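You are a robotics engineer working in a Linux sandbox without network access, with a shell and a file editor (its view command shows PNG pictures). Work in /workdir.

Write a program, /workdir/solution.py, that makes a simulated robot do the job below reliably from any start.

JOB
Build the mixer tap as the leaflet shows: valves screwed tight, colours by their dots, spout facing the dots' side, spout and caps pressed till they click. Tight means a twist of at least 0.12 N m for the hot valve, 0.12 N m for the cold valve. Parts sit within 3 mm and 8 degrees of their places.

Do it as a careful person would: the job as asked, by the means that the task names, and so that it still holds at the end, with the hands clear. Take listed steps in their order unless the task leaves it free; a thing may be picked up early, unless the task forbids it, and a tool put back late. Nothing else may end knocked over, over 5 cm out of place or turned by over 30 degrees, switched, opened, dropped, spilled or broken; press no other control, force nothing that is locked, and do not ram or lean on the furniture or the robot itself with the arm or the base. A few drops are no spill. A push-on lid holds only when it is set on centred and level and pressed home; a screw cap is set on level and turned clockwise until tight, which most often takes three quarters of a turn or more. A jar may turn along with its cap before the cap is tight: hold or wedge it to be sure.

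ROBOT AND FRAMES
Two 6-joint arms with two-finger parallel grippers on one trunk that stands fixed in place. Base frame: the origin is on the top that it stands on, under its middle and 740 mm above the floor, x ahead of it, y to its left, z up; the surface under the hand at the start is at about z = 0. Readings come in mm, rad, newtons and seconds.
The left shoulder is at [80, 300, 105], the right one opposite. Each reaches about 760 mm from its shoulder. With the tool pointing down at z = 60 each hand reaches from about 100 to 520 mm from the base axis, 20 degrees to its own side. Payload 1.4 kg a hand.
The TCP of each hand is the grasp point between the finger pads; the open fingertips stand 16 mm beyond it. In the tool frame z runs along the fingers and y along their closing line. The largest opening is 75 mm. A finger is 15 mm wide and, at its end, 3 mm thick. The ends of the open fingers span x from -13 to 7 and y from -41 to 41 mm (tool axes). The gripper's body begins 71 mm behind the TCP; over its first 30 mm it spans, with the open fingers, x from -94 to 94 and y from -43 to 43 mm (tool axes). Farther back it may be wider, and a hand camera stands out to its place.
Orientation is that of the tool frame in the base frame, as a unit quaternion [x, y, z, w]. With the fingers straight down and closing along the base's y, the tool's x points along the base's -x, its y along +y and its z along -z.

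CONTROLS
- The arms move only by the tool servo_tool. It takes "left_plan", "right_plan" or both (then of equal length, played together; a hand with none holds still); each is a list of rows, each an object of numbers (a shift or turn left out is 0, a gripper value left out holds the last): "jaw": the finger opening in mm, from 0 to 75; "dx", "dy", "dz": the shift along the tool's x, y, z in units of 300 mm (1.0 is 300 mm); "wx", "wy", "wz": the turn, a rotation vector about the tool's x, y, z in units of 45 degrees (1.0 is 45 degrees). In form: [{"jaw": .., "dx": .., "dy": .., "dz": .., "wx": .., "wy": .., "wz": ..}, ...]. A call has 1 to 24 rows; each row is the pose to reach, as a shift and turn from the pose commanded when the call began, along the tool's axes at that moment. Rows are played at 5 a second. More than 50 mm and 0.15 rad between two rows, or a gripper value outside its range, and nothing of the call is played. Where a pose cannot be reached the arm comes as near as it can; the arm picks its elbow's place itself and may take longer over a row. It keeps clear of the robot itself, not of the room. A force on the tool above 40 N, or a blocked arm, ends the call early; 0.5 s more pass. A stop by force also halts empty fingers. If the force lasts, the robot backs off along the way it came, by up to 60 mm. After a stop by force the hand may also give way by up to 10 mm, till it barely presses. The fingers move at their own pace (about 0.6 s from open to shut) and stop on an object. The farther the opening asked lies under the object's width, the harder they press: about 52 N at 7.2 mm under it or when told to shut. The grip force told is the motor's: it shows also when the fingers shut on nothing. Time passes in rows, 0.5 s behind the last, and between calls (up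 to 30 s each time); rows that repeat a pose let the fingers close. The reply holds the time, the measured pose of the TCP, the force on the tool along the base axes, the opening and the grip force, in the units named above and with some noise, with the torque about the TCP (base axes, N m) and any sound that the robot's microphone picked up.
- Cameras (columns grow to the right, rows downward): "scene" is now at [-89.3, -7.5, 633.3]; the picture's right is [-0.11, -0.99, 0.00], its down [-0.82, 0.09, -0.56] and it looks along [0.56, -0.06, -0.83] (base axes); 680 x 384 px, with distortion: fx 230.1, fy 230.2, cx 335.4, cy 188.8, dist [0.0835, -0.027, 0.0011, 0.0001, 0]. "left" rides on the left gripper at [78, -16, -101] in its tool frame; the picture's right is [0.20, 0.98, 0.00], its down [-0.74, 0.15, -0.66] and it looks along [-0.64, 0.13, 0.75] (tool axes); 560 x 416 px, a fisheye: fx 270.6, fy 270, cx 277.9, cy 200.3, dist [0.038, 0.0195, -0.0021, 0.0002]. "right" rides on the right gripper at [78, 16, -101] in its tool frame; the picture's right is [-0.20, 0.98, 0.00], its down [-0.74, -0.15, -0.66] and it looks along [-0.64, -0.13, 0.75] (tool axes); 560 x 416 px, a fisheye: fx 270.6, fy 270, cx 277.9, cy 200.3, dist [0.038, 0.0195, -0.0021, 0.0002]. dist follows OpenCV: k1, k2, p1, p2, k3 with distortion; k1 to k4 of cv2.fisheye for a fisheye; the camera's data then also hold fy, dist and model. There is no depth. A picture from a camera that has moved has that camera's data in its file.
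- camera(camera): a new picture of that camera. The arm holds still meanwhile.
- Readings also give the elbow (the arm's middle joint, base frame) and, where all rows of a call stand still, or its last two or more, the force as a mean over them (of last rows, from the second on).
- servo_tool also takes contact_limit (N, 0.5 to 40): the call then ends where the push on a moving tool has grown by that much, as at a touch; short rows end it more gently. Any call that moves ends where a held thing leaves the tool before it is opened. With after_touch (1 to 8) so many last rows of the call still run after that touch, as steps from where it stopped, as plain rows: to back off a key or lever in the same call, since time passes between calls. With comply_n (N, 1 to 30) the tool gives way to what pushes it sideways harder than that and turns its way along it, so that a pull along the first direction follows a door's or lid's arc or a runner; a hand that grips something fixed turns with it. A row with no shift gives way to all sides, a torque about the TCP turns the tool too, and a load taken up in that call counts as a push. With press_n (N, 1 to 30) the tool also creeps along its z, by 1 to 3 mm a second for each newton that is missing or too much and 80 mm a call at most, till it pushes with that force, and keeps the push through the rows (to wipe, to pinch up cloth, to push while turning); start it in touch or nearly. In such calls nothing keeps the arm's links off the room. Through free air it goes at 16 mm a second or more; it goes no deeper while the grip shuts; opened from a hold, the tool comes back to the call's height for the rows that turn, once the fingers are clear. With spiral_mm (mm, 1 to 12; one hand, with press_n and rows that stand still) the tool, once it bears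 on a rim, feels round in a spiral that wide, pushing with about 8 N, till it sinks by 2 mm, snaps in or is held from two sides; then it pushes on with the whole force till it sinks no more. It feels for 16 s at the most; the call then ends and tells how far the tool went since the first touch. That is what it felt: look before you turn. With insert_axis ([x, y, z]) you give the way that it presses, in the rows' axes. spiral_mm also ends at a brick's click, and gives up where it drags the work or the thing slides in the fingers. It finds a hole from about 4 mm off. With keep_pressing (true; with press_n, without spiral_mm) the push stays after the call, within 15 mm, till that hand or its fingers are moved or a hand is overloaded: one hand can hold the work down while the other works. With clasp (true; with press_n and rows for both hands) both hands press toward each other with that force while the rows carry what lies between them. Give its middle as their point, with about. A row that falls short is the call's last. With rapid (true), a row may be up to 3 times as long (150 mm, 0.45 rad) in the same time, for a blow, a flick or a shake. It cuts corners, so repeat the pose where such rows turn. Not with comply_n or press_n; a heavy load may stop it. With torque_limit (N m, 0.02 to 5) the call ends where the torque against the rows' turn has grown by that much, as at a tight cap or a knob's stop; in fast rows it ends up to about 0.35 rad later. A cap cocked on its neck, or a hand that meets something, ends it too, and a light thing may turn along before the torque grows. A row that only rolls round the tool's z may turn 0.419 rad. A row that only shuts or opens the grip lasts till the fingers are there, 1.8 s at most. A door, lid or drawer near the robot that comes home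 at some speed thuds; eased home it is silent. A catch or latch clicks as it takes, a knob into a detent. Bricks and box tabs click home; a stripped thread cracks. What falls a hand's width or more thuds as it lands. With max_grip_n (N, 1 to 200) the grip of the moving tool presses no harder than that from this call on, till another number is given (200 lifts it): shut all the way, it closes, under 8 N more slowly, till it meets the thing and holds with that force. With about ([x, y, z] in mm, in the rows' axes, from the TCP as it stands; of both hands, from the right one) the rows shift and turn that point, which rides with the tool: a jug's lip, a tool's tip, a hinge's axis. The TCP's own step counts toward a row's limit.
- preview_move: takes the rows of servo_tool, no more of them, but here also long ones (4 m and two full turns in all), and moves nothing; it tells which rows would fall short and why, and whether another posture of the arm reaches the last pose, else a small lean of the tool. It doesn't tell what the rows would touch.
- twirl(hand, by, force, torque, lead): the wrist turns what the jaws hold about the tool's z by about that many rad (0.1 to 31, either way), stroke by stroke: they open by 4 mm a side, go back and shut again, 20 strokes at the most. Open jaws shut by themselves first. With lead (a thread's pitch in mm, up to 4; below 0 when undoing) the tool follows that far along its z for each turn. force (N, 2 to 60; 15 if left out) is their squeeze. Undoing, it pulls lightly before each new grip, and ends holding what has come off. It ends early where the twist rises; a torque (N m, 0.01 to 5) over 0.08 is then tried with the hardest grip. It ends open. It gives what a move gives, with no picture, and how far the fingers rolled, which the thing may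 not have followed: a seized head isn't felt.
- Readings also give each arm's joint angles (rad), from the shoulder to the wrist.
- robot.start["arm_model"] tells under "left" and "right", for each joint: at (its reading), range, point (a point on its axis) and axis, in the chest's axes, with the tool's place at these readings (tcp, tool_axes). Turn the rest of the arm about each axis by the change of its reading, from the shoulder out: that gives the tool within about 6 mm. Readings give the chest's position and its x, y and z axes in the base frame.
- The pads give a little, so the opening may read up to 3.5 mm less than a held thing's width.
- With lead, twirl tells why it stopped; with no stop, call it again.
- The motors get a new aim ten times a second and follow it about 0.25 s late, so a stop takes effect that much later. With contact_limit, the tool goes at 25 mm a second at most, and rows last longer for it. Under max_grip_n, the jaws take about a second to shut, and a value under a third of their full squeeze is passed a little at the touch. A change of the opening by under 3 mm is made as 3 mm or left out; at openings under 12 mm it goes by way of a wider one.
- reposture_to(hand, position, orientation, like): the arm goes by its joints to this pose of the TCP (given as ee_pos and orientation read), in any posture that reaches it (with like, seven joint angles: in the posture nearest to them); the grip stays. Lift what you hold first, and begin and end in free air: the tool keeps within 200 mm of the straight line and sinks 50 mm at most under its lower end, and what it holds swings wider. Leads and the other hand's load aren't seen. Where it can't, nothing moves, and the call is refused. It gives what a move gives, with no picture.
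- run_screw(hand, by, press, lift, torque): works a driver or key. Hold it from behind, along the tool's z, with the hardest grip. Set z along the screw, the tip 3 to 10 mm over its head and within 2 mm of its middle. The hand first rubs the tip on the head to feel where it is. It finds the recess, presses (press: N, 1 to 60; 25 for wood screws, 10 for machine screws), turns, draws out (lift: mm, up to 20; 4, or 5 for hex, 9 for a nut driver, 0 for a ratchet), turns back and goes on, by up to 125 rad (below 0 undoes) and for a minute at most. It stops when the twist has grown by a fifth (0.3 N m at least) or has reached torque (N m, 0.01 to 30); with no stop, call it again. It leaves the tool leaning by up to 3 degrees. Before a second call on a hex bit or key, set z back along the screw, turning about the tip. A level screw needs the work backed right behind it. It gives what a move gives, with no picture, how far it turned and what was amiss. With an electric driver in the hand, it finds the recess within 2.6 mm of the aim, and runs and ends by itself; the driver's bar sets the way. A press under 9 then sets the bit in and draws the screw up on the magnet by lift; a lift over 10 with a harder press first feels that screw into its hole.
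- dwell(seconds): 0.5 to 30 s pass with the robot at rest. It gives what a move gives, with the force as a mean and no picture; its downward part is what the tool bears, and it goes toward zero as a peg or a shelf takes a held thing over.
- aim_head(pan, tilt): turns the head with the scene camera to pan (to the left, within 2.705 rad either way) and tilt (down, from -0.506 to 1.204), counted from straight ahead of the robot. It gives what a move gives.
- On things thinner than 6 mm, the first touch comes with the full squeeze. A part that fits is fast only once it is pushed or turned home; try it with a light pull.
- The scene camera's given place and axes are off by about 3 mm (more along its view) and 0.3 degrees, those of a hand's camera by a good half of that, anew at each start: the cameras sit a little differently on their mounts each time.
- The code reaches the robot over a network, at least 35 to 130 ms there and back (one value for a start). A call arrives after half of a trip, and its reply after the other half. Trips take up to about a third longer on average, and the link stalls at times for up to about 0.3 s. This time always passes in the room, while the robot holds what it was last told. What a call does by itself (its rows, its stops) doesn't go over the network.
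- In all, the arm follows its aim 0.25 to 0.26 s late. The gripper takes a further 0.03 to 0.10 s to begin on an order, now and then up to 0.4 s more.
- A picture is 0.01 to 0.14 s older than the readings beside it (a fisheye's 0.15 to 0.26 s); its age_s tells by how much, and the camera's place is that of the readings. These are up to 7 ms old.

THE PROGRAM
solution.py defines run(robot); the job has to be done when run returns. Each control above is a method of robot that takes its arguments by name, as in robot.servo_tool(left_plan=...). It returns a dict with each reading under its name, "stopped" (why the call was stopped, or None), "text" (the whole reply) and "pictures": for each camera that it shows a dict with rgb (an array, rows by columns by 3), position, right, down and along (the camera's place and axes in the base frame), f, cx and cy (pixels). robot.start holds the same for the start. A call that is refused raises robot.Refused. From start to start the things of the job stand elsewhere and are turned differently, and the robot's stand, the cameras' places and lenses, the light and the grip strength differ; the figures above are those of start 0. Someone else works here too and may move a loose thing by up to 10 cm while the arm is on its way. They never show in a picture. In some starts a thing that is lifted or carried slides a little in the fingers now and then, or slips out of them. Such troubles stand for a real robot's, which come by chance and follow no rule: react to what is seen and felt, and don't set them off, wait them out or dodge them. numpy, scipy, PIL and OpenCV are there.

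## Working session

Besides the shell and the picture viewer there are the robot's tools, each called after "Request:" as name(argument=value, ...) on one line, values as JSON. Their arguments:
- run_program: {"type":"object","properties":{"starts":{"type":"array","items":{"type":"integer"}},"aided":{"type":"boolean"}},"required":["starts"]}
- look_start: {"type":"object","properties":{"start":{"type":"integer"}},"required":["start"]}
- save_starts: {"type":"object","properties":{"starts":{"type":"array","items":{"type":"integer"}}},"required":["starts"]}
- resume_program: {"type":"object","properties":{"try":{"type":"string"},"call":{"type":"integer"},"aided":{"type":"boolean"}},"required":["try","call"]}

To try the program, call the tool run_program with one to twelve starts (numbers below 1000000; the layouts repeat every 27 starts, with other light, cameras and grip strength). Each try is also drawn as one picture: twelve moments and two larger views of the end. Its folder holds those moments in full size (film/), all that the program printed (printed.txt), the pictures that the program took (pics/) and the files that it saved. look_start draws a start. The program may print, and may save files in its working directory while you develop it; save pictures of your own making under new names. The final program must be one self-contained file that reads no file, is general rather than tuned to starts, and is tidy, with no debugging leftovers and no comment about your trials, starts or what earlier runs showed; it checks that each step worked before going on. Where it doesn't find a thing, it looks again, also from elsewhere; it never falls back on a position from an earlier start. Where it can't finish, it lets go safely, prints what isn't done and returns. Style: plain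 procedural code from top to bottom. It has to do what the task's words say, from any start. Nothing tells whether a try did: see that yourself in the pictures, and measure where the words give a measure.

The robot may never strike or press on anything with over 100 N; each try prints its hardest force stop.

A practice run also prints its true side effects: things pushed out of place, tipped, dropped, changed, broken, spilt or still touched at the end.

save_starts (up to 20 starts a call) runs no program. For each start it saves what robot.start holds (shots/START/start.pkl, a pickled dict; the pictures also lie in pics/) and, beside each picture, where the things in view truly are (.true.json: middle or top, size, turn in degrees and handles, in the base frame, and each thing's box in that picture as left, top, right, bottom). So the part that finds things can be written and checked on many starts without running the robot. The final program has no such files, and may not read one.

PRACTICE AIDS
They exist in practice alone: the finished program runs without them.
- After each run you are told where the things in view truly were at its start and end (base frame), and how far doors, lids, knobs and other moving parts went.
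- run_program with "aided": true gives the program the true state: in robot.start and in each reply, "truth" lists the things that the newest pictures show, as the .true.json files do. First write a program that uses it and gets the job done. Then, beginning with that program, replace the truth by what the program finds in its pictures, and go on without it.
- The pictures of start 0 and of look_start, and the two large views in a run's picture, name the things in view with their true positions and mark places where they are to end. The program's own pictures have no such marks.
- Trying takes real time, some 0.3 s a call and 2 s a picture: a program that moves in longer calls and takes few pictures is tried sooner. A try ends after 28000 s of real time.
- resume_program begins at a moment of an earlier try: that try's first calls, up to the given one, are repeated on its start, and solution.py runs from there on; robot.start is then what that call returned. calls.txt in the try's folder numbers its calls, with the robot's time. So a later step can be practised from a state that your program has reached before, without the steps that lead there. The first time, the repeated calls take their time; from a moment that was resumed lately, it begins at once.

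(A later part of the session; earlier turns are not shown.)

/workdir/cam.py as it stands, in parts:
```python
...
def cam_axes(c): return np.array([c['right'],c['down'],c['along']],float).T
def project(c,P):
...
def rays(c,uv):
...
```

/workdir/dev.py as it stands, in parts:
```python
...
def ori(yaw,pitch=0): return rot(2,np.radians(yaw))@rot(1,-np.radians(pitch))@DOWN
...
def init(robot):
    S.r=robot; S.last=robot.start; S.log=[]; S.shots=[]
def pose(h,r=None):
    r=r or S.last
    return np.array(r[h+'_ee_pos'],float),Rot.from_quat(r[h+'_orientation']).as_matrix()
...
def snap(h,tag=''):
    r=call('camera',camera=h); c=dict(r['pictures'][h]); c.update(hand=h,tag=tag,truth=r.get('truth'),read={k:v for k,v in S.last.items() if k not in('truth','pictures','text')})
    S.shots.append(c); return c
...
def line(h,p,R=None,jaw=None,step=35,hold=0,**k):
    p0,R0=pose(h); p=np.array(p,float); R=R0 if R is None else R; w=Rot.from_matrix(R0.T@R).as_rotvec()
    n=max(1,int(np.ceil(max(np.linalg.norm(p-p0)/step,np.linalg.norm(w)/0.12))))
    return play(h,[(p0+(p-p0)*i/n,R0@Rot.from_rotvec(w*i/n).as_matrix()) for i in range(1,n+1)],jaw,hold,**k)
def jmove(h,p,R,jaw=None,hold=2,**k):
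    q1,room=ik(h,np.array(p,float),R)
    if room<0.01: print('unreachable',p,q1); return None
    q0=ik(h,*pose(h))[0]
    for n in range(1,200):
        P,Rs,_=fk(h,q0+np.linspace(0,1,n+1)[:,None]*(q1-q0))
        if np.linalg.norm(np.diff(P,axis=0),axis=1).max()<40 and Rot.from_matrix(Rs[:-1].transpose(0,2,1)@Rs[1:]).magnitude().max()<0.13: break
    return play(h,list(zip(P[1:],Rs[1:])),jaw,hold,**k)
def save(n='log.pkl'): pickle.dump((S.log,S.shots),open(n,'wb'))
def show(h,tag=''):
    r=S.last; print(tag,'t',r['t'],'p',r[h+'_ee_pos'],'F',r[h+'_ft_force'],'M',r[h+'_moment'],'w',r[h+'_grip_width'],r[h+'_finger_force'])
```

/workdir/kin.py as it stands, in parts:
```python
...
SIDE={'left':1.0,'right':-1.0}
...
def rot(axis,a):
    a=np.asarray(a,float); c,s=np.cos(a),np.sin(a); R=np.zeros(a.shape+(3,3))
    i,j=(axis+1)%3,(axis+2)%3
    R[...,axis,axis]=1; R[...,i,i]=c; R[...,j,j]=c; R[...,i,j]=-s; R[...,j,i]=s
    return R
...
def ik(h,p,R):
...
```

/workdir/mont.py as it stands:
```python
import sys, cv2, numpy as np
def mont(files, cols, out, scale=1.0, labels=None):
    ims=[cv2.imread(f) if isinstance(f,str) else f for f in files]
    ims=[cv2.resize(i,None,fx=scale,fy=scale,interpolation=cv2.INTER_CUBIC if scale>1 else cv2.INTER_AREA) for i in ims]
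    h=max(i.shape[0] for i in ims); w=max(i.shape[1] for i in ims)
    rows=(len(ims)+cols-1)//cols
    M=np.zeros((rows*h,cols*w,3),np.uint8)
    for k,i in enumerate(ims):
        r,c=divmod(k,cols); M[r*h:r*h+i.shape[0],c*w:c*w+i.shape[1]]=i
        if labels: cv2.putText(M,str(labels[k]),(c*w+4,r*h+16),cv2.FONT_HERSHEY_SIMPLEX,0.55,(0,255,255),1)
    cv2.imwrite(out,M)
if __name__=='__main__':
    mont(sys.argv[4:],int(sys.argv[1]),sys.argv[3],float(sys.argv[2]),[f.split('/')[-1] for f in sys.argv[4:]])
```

```bash
cd /workdir
cat > t4.py <<'E'
from mont import mont
import pickle, numpy as np, cv2
from cam import *
from kin import *
L,S=pickle.load(open('runs/005_start0/log.pkl','rb'))
def plane(c,o,ax,ay,w,h,res,grid=10):
    o,ax,ay=map(lambda v:np.array(v,float),(o,ax,ay))
    a,b=np.meshgrid(np.arange(-w/2,w/2,res),-np.arange(-h/2,h/2,res)); P=o+a[...,None]*ax+b[...,None]*ay
    m=project(c,(P-c['position'])@cam_axes(c)).astype(np.float32)
    im=cv2.remap(c['rgb'],m[...,0],m[...,1],cv2.INTER_CUBIC)[:,:,::-1].copy()
    im=(255*(im/255.)**0.75).astype(np.uint8)
    for x in range(-int(w/2//grid)*grid,int(w/2)+1,grid):
        for y in range(-int(h/2//grid)*grid,int(h/2)+1,grid):
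            cv2.circle(im,(int((x+w/2)/res),int((y+h/2)/res)),2 if x==0 and y==0 else 1,(0,255,0) if x*y else (255,255,0),-1)
    return im
def axial(c,o,ax,w,h,res,grid=10):
    ax=np.array(ax,float); v=np.array(o)-c['position']; ay=np.cross(v,ax); ay/=np.linalg.norm(ay); return plane(c,o,ax,ay,w,h,res,grid)
def vax(y,t=98): y,t=np.radians([y,t]); return [np.cos(y)*np.sin(t),np.sin(y)*np.sin(t),np.cos(t)]
if __name__=='__main__':
    ims=[axial(S[i],[514,249,11],vax(-153),90,50,1/6,5) for i in (3,8,10)]+[axial(S[i],[562,321,11],vax(-90),90,50,1/6,5) for i in (9,5,4)]
    ims+=[axial(S[12],[363,332,13],[0,0,1],60,50,1/6,5),axial(S[10],[496,410,6],[0,0,1],60,50,1/6,5),plane(S[14],[153,114,12],[1,0,0],[0,1,0],90,66,1/6,5)]
    mont(ims,3,'v/a.png')
    e=np.array([-1,1,0])/2**.5
    ims=[plane(S[i],[295,-69,90],-e,[0,0,1],180,200,1/3) for i in (17,18,19)]
    mont(ims,3,'v/b.png')
E
python3 t4.py
```

```text
(no output)
```

View /workdir/v/a.png

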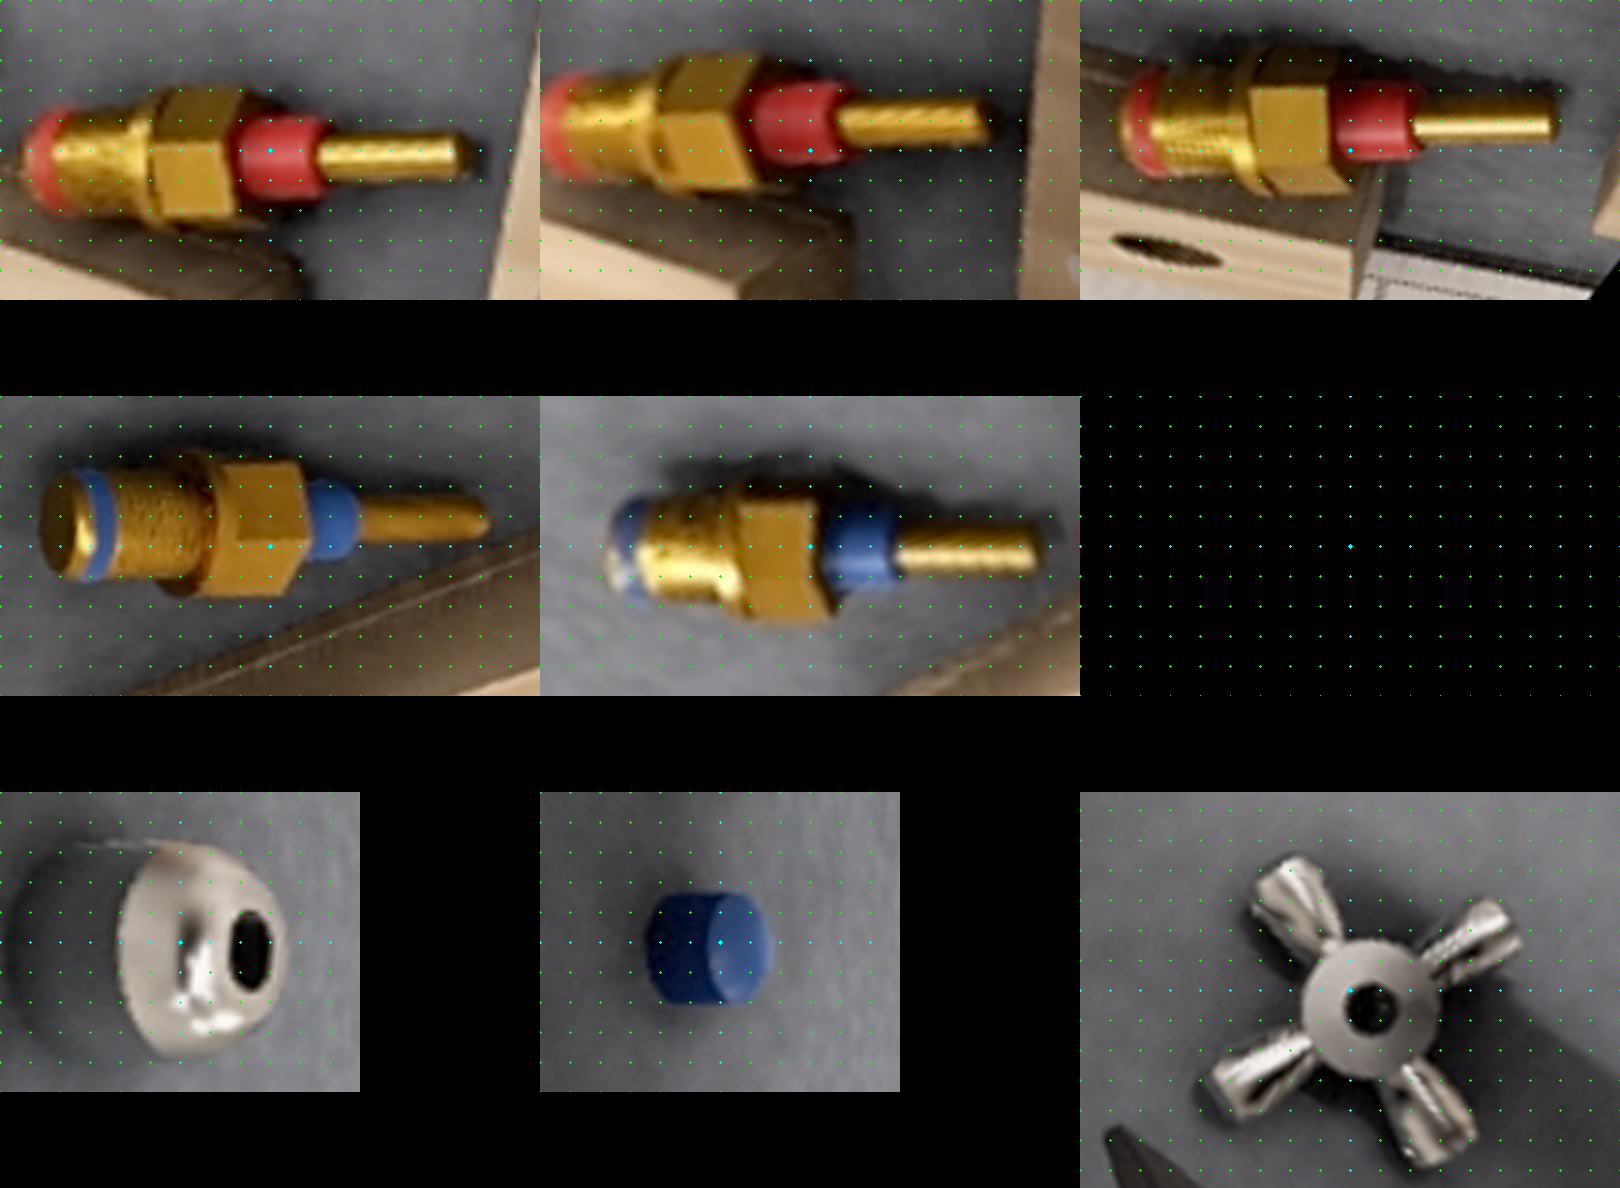

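View /workdir/v/b.png

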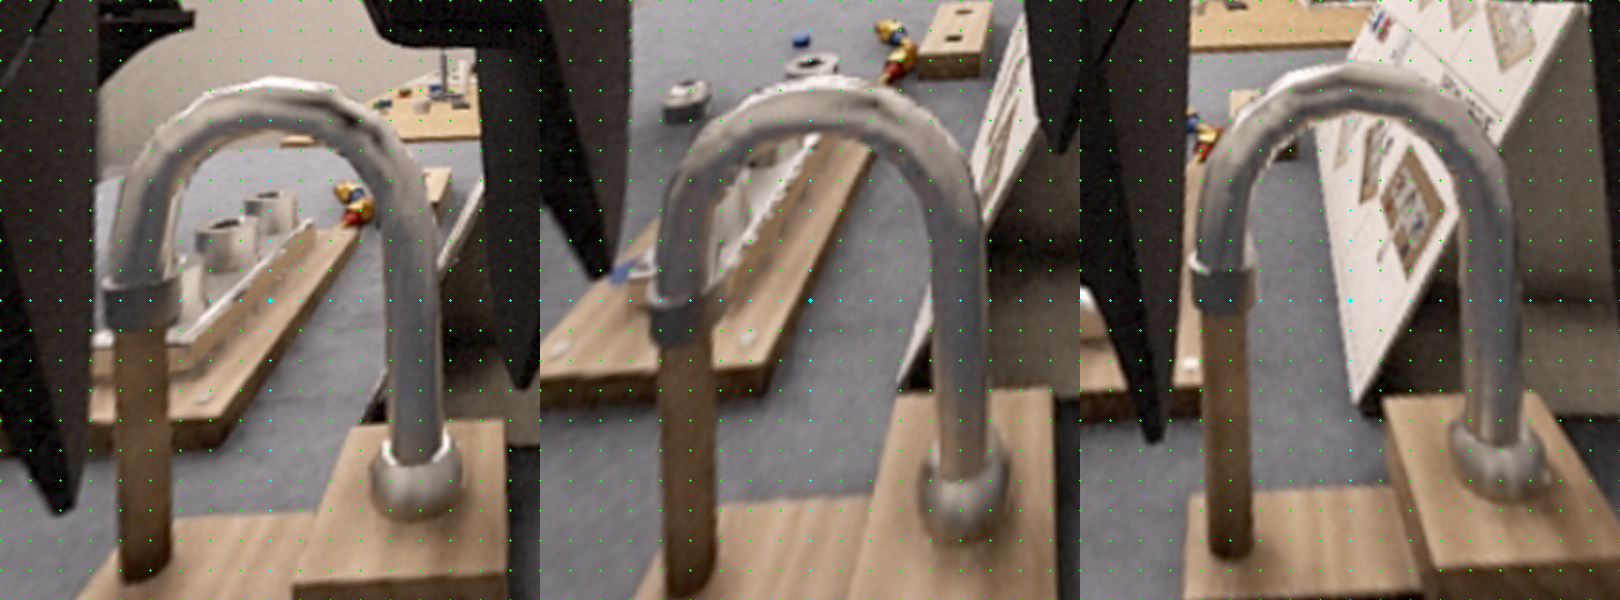

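```bash
cd /workdir
cat kin.py cam.py dev.py > solution.py; cat >> solution.py <<'E'
def run(robot):
    init(robot)
    jmove('left',[330,260,200],ori(0,30))
    jmove('right',[330,-260,260],ori(0,45))
    jmove('right',[330,-120,330],ori(0,90))
    jmove('left',[300,170,400],ori(-60,50)); snap('left','side')
    jmove('left',[230,140,400],ori(-85,50)); snap('left','side')
    jmove('right',[330,-120,330],ori(0,90),jaw=20,hold=5); snap('left','side20')
    R=ori(0,90)@rot(2,np.pi/2)
    jmove('right',[330,-120,330],R,jaw=75,hold=5); snap('left','a')
    jmove('right',[330,-120,330],R,jaw=20,hold=5); snap('left','a20')
    R=ori(0,90)@rot(2,-np.pi/2)
    jmove('right',[330,-170,330],R,jaw=75,hold=5); snap('left','b')
    jmove('right',[330,-170,330],R,jaw=0,hold=5); snap('left','b0')
    snap('right','closed')
    for w in (10,20,30,40,50,60,75):
        line('right',*pose('right'),jaw=w,hold=4); show('right'); snap('right',f'j{w}')
    jmove('right',[330,-300,130],ori(0,0)); 
    jmove('left',[230,140,330],ori(-90,45)); snap('left','arm')
    jmove('left',[200,140,200],ori(-110,40)); snap('left','arm')
    snap('scene')
    save()
E
```

```text
(no output)
```

Request:
run_program(starts=[0], aided=true)

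```text
start 0: the program ran to its end; ended at 50 s after 37 calls; force stops 0; side effects: none; picture: runs/006_start0/film.png
truly, at the start (base frame, mm): valve cover middle [269.0, 278.0, 13.0], turned -43.0 degrees; cross handle middle [773.0, 263.0, 9.0], turned 146.0 degrees; valve cover middle [363.0, 332.0, 13.0], turned 164.0 degrees; cross handle middle [153.0, 114.0, 9.0], turned 32.0 degrees; hot valve middle [514.0, 249.0, 11.0], turned -153.0 degrees; index cap middle [148.0, -147.0, 6.0], turned 49.0 degrees; cold valve middle [562.0, 321.0, 11.0], turned -90.0 degrees; index cap middle [496.0, 410.0, 6.0], turned -43.0 degrees; spout middle [295.0, -69.0, 88.0], turned -135.0 degrees; tap leaflet middle [565.0, 35.0, 133.0], turned -139.0 degrees
truly, at the end (base frame, mm): valve cover middle [269.0, 278.0, 13.0], turned -43.0 degrees; cross handle middle [773.0, 263.0, 9.0], turned 146.0 degrees; valve cover middle [363.0, 332.0, 13.0], turned 164.0 degrees; cross handle middle [153.0, 114.0, 9.0], turned 32.0 degrees; hot valve middle [514.0, 249.0, 11.0], turned -153.0 degrees; index cap middle [148.0, -147.0, 6.0], turned 49.0 degrees; cold valve middle [562.0, 321.0, 11.0], turned -90.0 degrees; spout middle [295.0, -69.0, 88.0], turned -135.0 degrees; tap leaflet middle [565.0, 35.0, 133.0], turned -139.0 degrees
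unreachable [300, 170, 400] [ 0.23  0.1   0.57  1.8   0.98 -0.6 ]
unreachable [230, 140, 400] [ 0.36  0.16  0.38  2.12  0.81 -0.93]
 t 26.7 p [330.0, -169.7, 330.1] F [0.0, -1.1, -0.6] M [0.0, -0.01, -0.01] w 9.9 0.0
 t 28.6 p [330.0, -169.8, 330.1] F [0.0, 0.3, -0.1] M [-0.01, -0.02, 0.05] w 20.1 0.1
 t 30.5 p [330.0, -169.8, 330.0] F [0.4, -0.6, 0.1] M [0.0, 0.02, 0.02] w 30.1 0.1
 t 32.4 p [329.6, -169.6, 330.1] F [-0.4, -0.9, 1.0] M [0.03, 0.01, 0.06] w 40.0 0.1
 t 34.3 p [329.6, -169.6, 330.1] F [-0.2, 0.6, 0.8] M [0.0, 0.02, -0.01] w 49.9 0.1
 t 36.2 p [329.6, -169.6, 330.1] F [0.5, -0.1, 1.1] M [0.02, 0.0, -0.03] w 60.1 0.1
 t 38.1 p [329.6, -169.6, 330.1] F [0.7, -1.1, 0.5] M [-0.03, -0.01, 0.01] w 75.0 0.0
unreachable [230, 140, 330] [ 0.41 -0.14  1.15  1.75  0.86 -1.02]
```

```bash
cd /workdir; cat >> dev.py <<'E'
def look_from(h,campos,tgt,tag='',up=0.3):
    s=SIDE[h]; cp=np.array([78,-16*s,-101.]); al=np.array([-.64,.13*s,.75]); dn=np.array([-.74,.15*s,-.66])
    d=al-up*dn; d/=np.linalg.norm(d); v=np.array(tgt,float)-campos; v/=np.linalg.norm(v)
    R0=Rot.align_vectors([v],[d])[0].as_matrix()
    Rs=Rot.from_rotvec(np.linspace(-np.pi,np.pi,72)[:,None]*v).as_matrix()@R0; ps=campos-Rs@cp
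    q,room=ik(h,ps,Rs); sc=np.where(room>.03,-np.abs(q[:,5]),-9); k=sc.argmax()
    if sc[k]==-9: print('no view',campos); return
    jmove(h,ps[k],Rs[k]); return snap(h,tag)
E
cat kin.py cam.py dev.py > solution.py; cat >> solution.py <<'E'
def run(robot):
    init(robot)
    jmove('left',[330,260,200],ori(0,30))
    jmove('left',[330,260,400],ori(0,80))
    jmove('right',[330,-260,260],ori(0,45))
    jmove('right',[400,-160,420],ori(0,90))
    look_from('left',np.array([290,130,420.]),[290,-160,420],'side')
    for a in (1,-1):
        R=ori(0,90)@rot(2,a*np.pi/2)
        jmove('right',[400,-160,420],R,jaw=75,hold=5); snap('left','a')
        jmove('right',[400,-160,420],R,jaw=20,hold=5); snap('left','a20')
    jmove('right',[400,-160,420],ori(0,90),jaw=75)
    look_from('left',np.array([200,130,350.]),[130,-200,350],'side')
    jmove('right',[330,-300,130],ori(0,0)); 
    look_from('left',np.array([270,130,330.]),[270,-300,260],'arm')
    look_from('left',np.array([200,170,250.]),[100,-300,200],'arm')
    save()
E
```

```text
(no output)
```

Request:
run_program(starts=[0], aided=true)

```text
start 0: the program ran to its end; ended at 45 s after 23 calls; force stops 0; side effects: none; picture: runs/007_start0/film.png
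truly, at the start (base frame, mm): valve cover middle [269.0, 278.0, 13.0], turned -43.0 degrees; cross handle middle [773.0, 263.0, 9.0], turned 146.0 degrees; valve cover middle [363.0, 332.0, 13.0], turned 164.0 degrees; cross handle middle [153.0, 114.0, 9.0], turned 32.0 degrees; hot valve middle [514.0, 249.0, 11.0], turned -153.0 degrees; index cap middle [148.0, -147.0, 6.0], turned 49.0 degrees; cold valve middle [562.0, 321.0, 11.0], turned -90.0 degrees; index cap middle [496.0, 410.0, 6.0], turned -43.0 degrees; spout middle [295.0, -69.0, 88.0], turned -135.0 degrees; tap leaflet middle [565.0, 35.0, 133.0], turned -139.0 degrees
truly, at the end (base frame, mm): valve cover middle [269.0, 278.0, 13.0], turned -43.0 degrees; cross handle middle [773.0, 263.0, 9.0], turned 146.0 degrees; valve cover middle [363.0, 332.0, 13.0], turned 164.0 degrees; cross handle middle [153.0, 114.0, 9.0], turned 32.0 degrees; hot valve middle [514.0, 249.0, 11.0], turned -153.0 degrees; index cap middle [148.0, -147.0, 6.0], turned 49.0 degrees; cold valve middle [562.0, 321.0, 11.0], turned -90.0 degrees; index cap middle [496.0, 410.0, 6.0], turned -43.0 degrees; spout middle [295.0, -69.0, 88.0], turned -135.0 degrees; tap leaflet middle [565.0, 35.0, 133.0], turned -139.0 degrees
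```

```bash
cd /workdir; cat > t5.py <<'E'
from t4 import *
from dev import pose
import dev; dev.Rot=Rot
E
cat > t5.py <<'E'
from t4 import plane
from mont import mont
from kin import *
import pickle,cv2
L,S=pickle.load(open('runs/007_start0/log.pkl','rb'))
ims=[]
for s in S:
    r=s['read']; p=np.array(r['right_ee_pos']); R=Rot.from_quat(r['right_orientation']).as_matrix()
    print(s['tag'],p,s['position'])
    if s['tag']=='side': im=plane(s,p+R@[0,0,-120],R[:,2],-R[:,0],340,260,.4,20)
    elif s['tag'][0:2]!='ar': im=plane(s,p+R@[-30,0,-120],R[:,2],R[:,1],340,260,.4,20)
    else: im=plane(s,[220,-300,220],[1,0,0],[0,0,1],600,460,.7,20)
    ims.append(cv2.LUT(im,(255*(np.arange(256)/255)**.6).astype(np.uint8)))
mont([ims[i] for i in (0,1,3,4,6,7) if i<len(ims)],2,'v/a.png')
E
python3 t5.py
```

```text
side [ 398.8 -161.6  419.8] [288.9 131.3 418.7]
a [ 401.2 -159.6  419.7] [288.9 131.3 418.6]
a20 [ 399.7 -158.9  421.6] [289.  131.3 418.6]
a [ 400.4 -159.4  419.7] [289.  131.2 418.5]
a20 [ 400.  -160.3  420.4] [289.  131.2 418.5]
side [ 400.2 -161.3  420.2] [202.9 129.2 350.6]
arm [ 329.1 -297.8  130.9] [269.  128.9 329.8]
arm [ 329.1 -297.8  130.8] [200.7 169.8 252.1]
```

View /workdir/v/a.png

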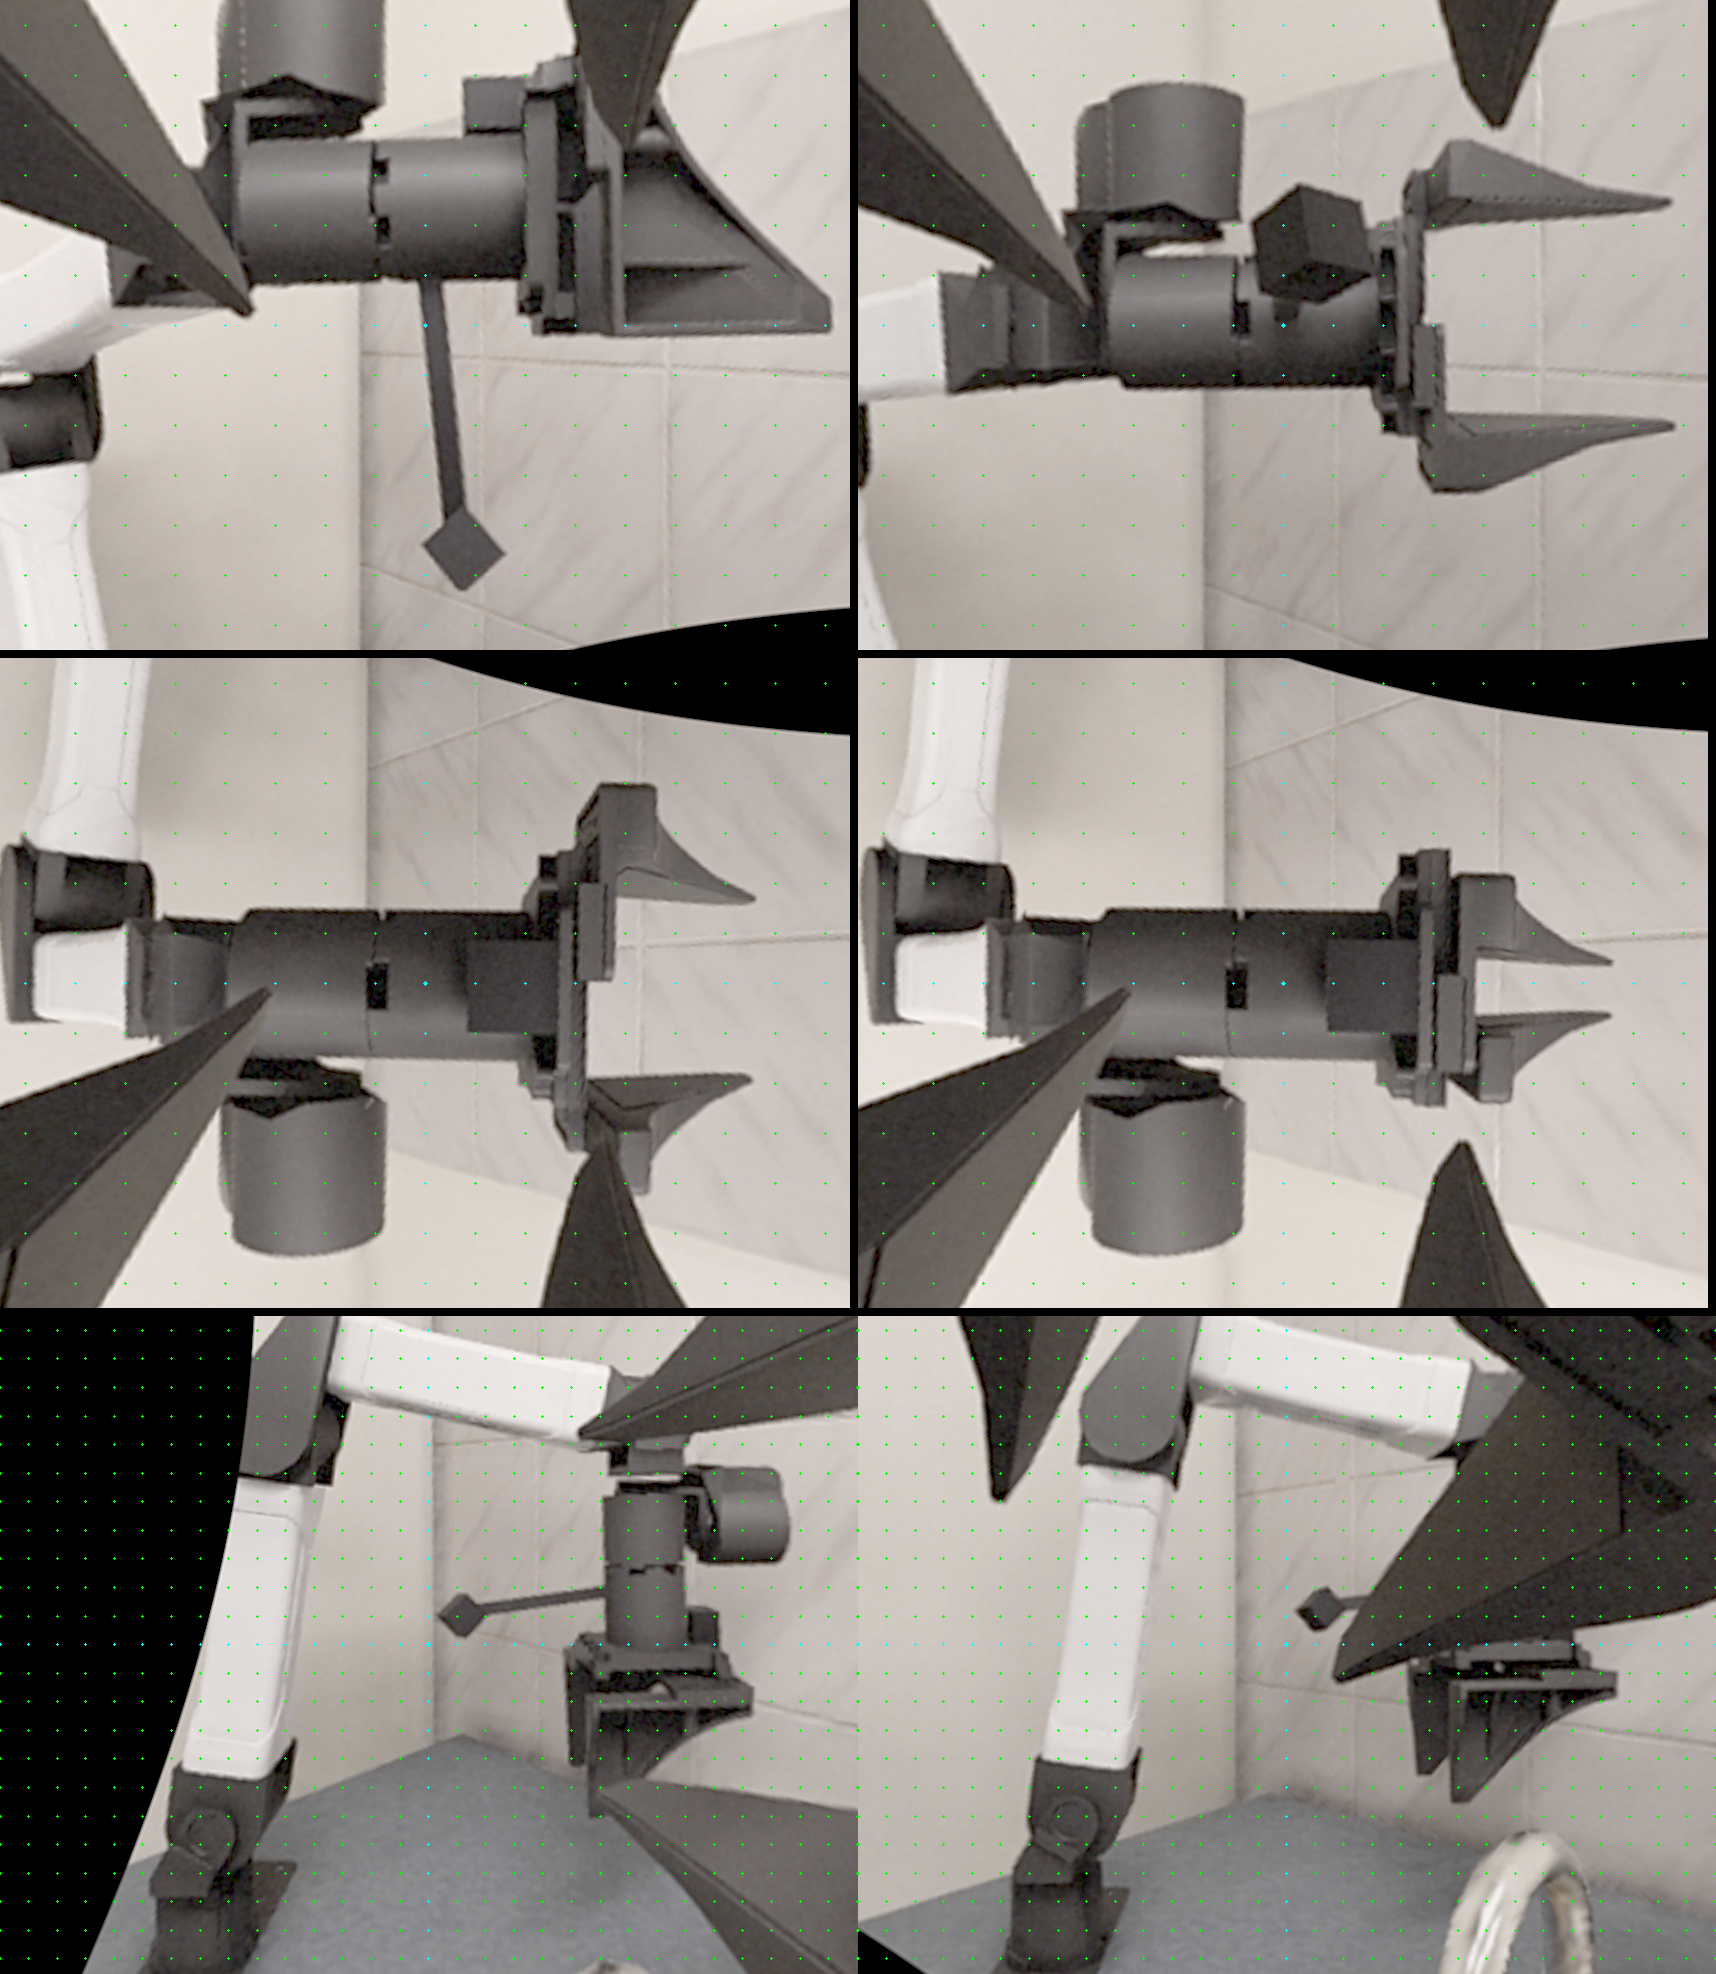

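```bash
cd /workdir
cat > t6.py <<'E'
from t4 import plane
from mont import mont
from kin import *
from cam import *
import pickle,cv2
L,S=pickle.load(open('runs/005_start0/log.pkl','rb'))
b=np.array([363.7,149.2,0]); B=rot(2,np.radians(-135.7))
def pl(i,o,ax,ay,w,h,res,g=10): return plane(S[i],b+B@o,B@ax,B@ay,w,h,res,g)
ims=[pl(5,[0,0,36],[1,0,0],[0,1,0],260,140,.4),pl(3,[0,0,36],[1,0,0],[0,1,0],260,140,.4),
 pl(5,[-240,70,30],[1,0,0],[0,1,0],200,140,.4),pl(9,[-240,70,30],[1,0,0],[0,1,0],200,140,.4),
 pl(17,[200,120,26],[0,1,0],[-1,0,0],200,140,.4),pl(19,[200,120,26],[0,1,0],[-1,0,0],200,140,.4),
 pl(17,[200,120,7],[0,1,0],[-1,0,0],200,140,.4),pl(19,[200,120,7],[0,1,0],[-1,0,0],200,140,.4),]
mont(ims,2,'v/a.png')
def tri(obs):
    A=np.zeros((3,3)); y=np.zeros(3)
    for c,uv in obs:
        d=cam_axes(c)@rays(c,np.array(uv,float)); M=np.eye(3)-np.outer(d,d); A+=M; y+=M@c['position']
    return np.linalg.solve(A,y)
ims=[]
for i in (0,1,4,8,16,19):
    s=pickle.load(open(f'shots/{i}/start.pkl','rb'))
    ims.append(plane(s['pictures']['scene'],[300,0,0],[0,-1,0],[1,0,0],2000,1700,4,100))
mont(ims,3,'v/b.png',1,(0,1,4,8,16,19))
E
python3 t6.py
```

```text
(no output)
```

View /workdir/v/a.png

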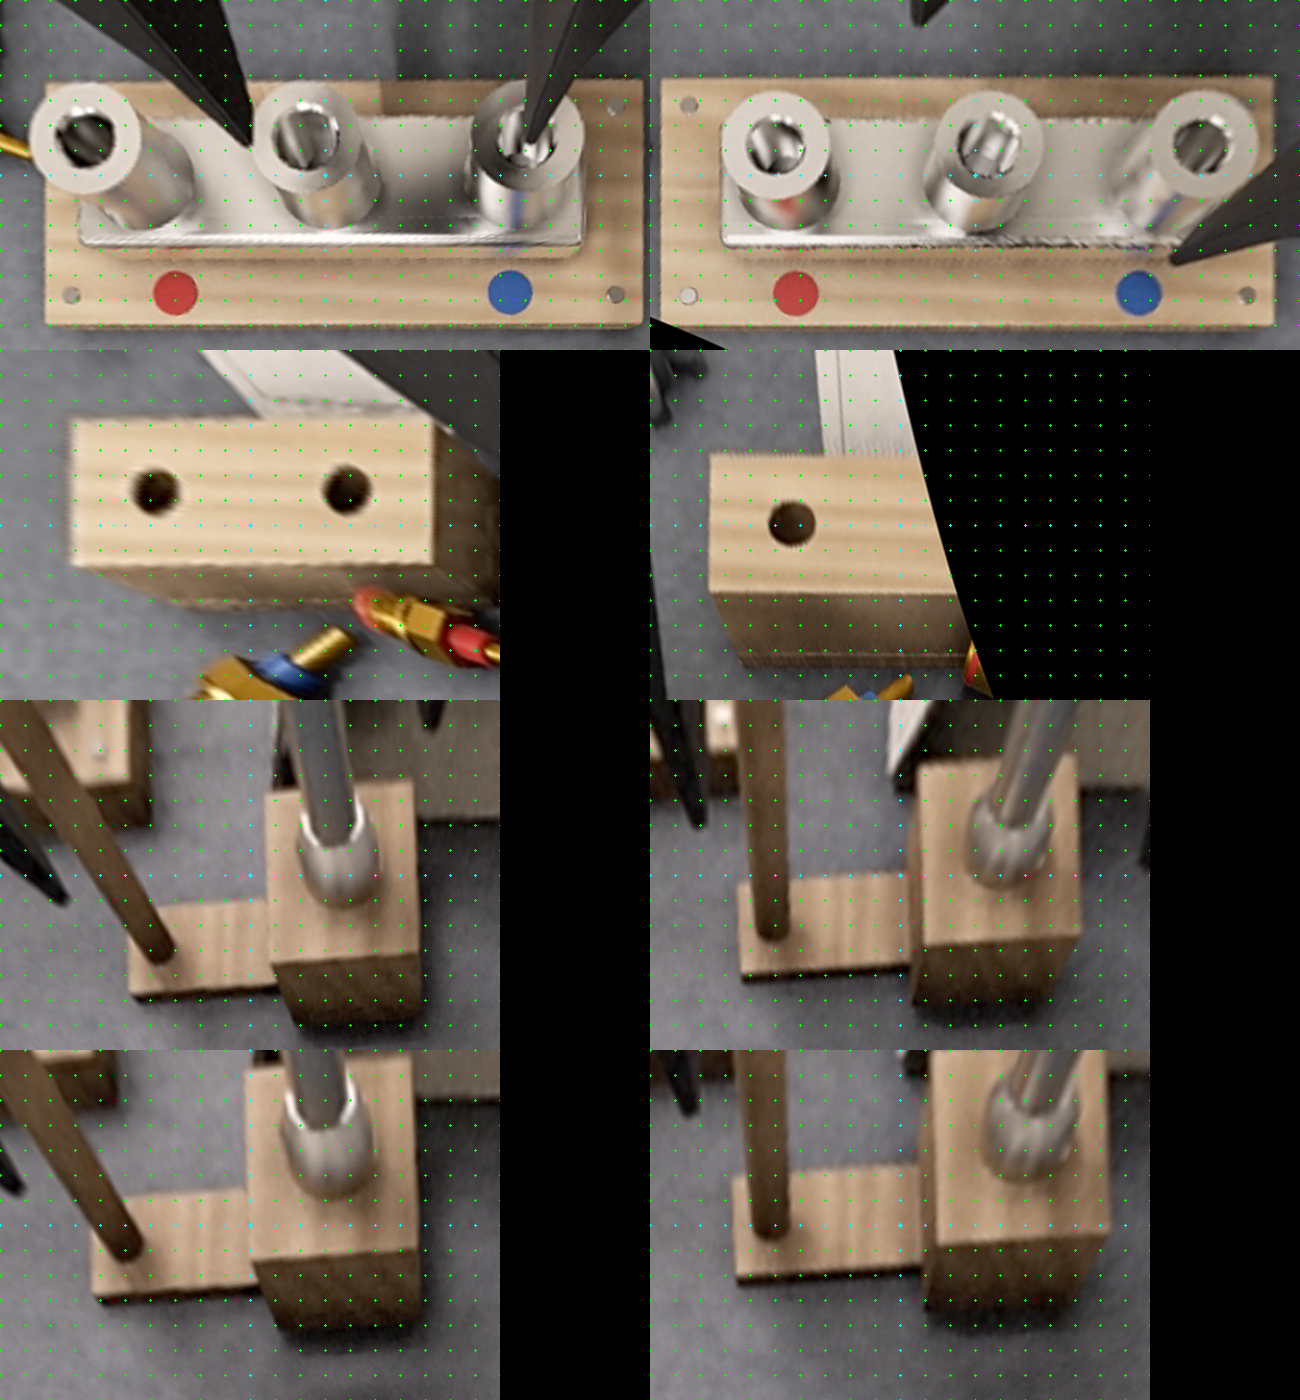

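View /workdir/v/b.png

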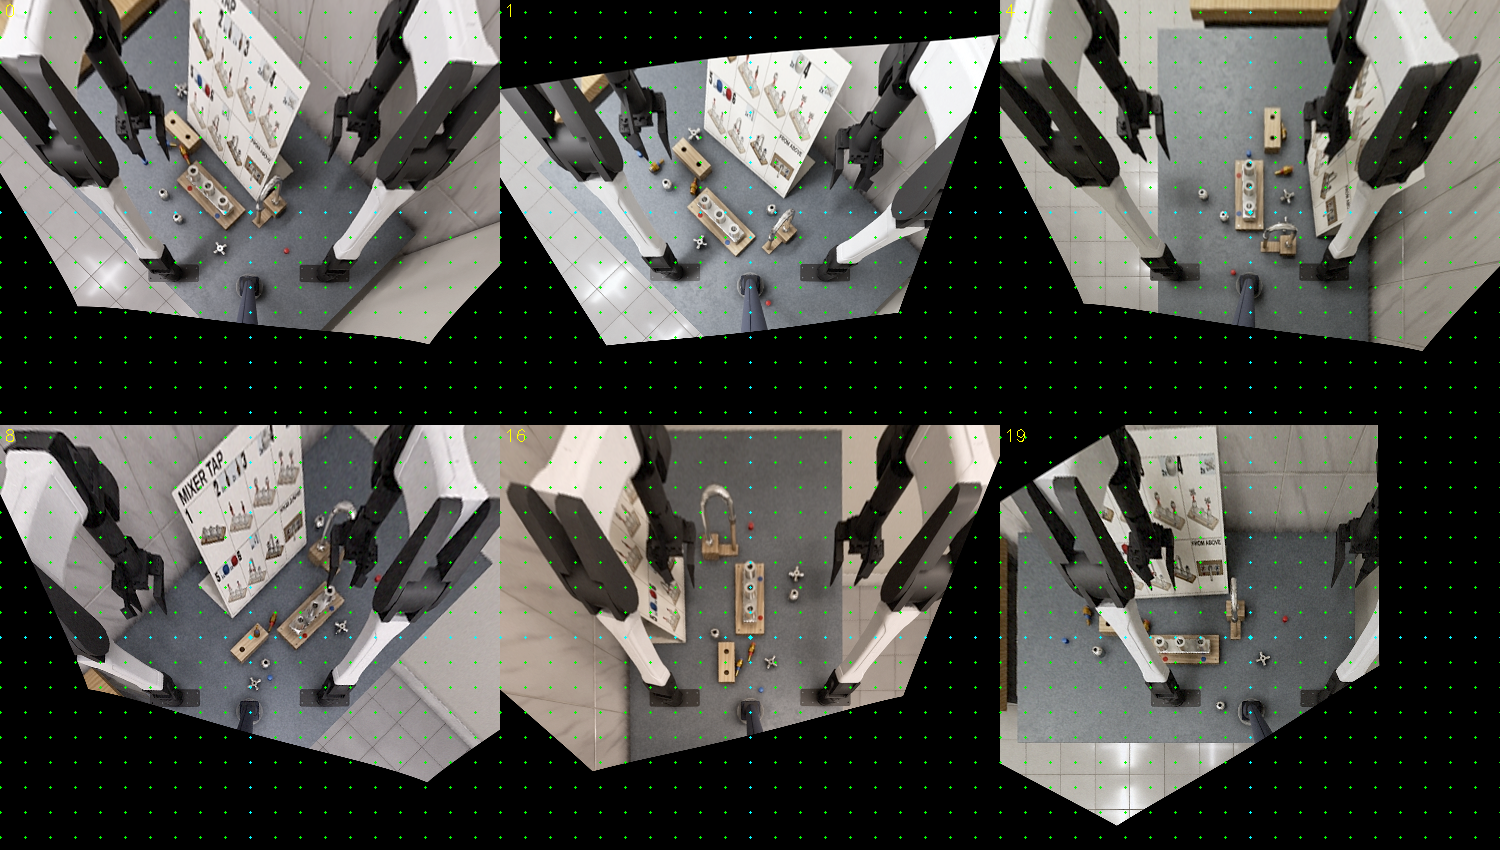

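```bash
cd /workdir; cat > t6.py <<'E'
from t4 import plane
from mont import mont
from kin import *
from cam import *
import pickle,cv2
L,S=pickle.load(open('runs/005_start0/log.pkl','rb'))
L4=pickle.load(open('runs/004_start0/log.pkl','rb')); C=[r['pictures']['left'] for n,k,r in L4 if n=='camera']
b=np.array([363.7,149.2,0]); B=rot(2,np.radians(-135.7))
def pl(c,o,ax,ay,w,h,res,g=10): return plane(c,b+B@o,B@ax,B@ay,w,h,res,g)
ims=[plane(C[-4],[-40,0,120],[1,0,0],[0,0,1],300,300,.8,20),plane(C[-1],[-40,0,120],[1,0,0],[0,0,1],300,300,.8,20),
 pl(S[16],[210,280,140],[0,1,0],[0,0,1],300,300,.8,20),pl(S[19],[160,280,140],[0,1,0],[0,0,1],300,300,.8,20)]
ims+=[pl(c,[-240,80,40],[1,0,0],[0,1,0],180,110,.48) for c in (C[0],C[3],S[5],S[8])]
mont(ims,4,'v/a.png')
for i in (0,4,8): 
    c=pickle.load(open(f'shots/{i}/start.pkl','rb')); print(c['head pan, tilt'],c['pictures']['scene']['position'])
E
python3 t6.py
```

```text
[-0.106, 0.977] [-89.3  -7.5 633.3]
[-0.138, 1.011] [-91.7  -9.6 631. ]
[-0.267, 0.895] [-86.8 -19.9 639.4]
```

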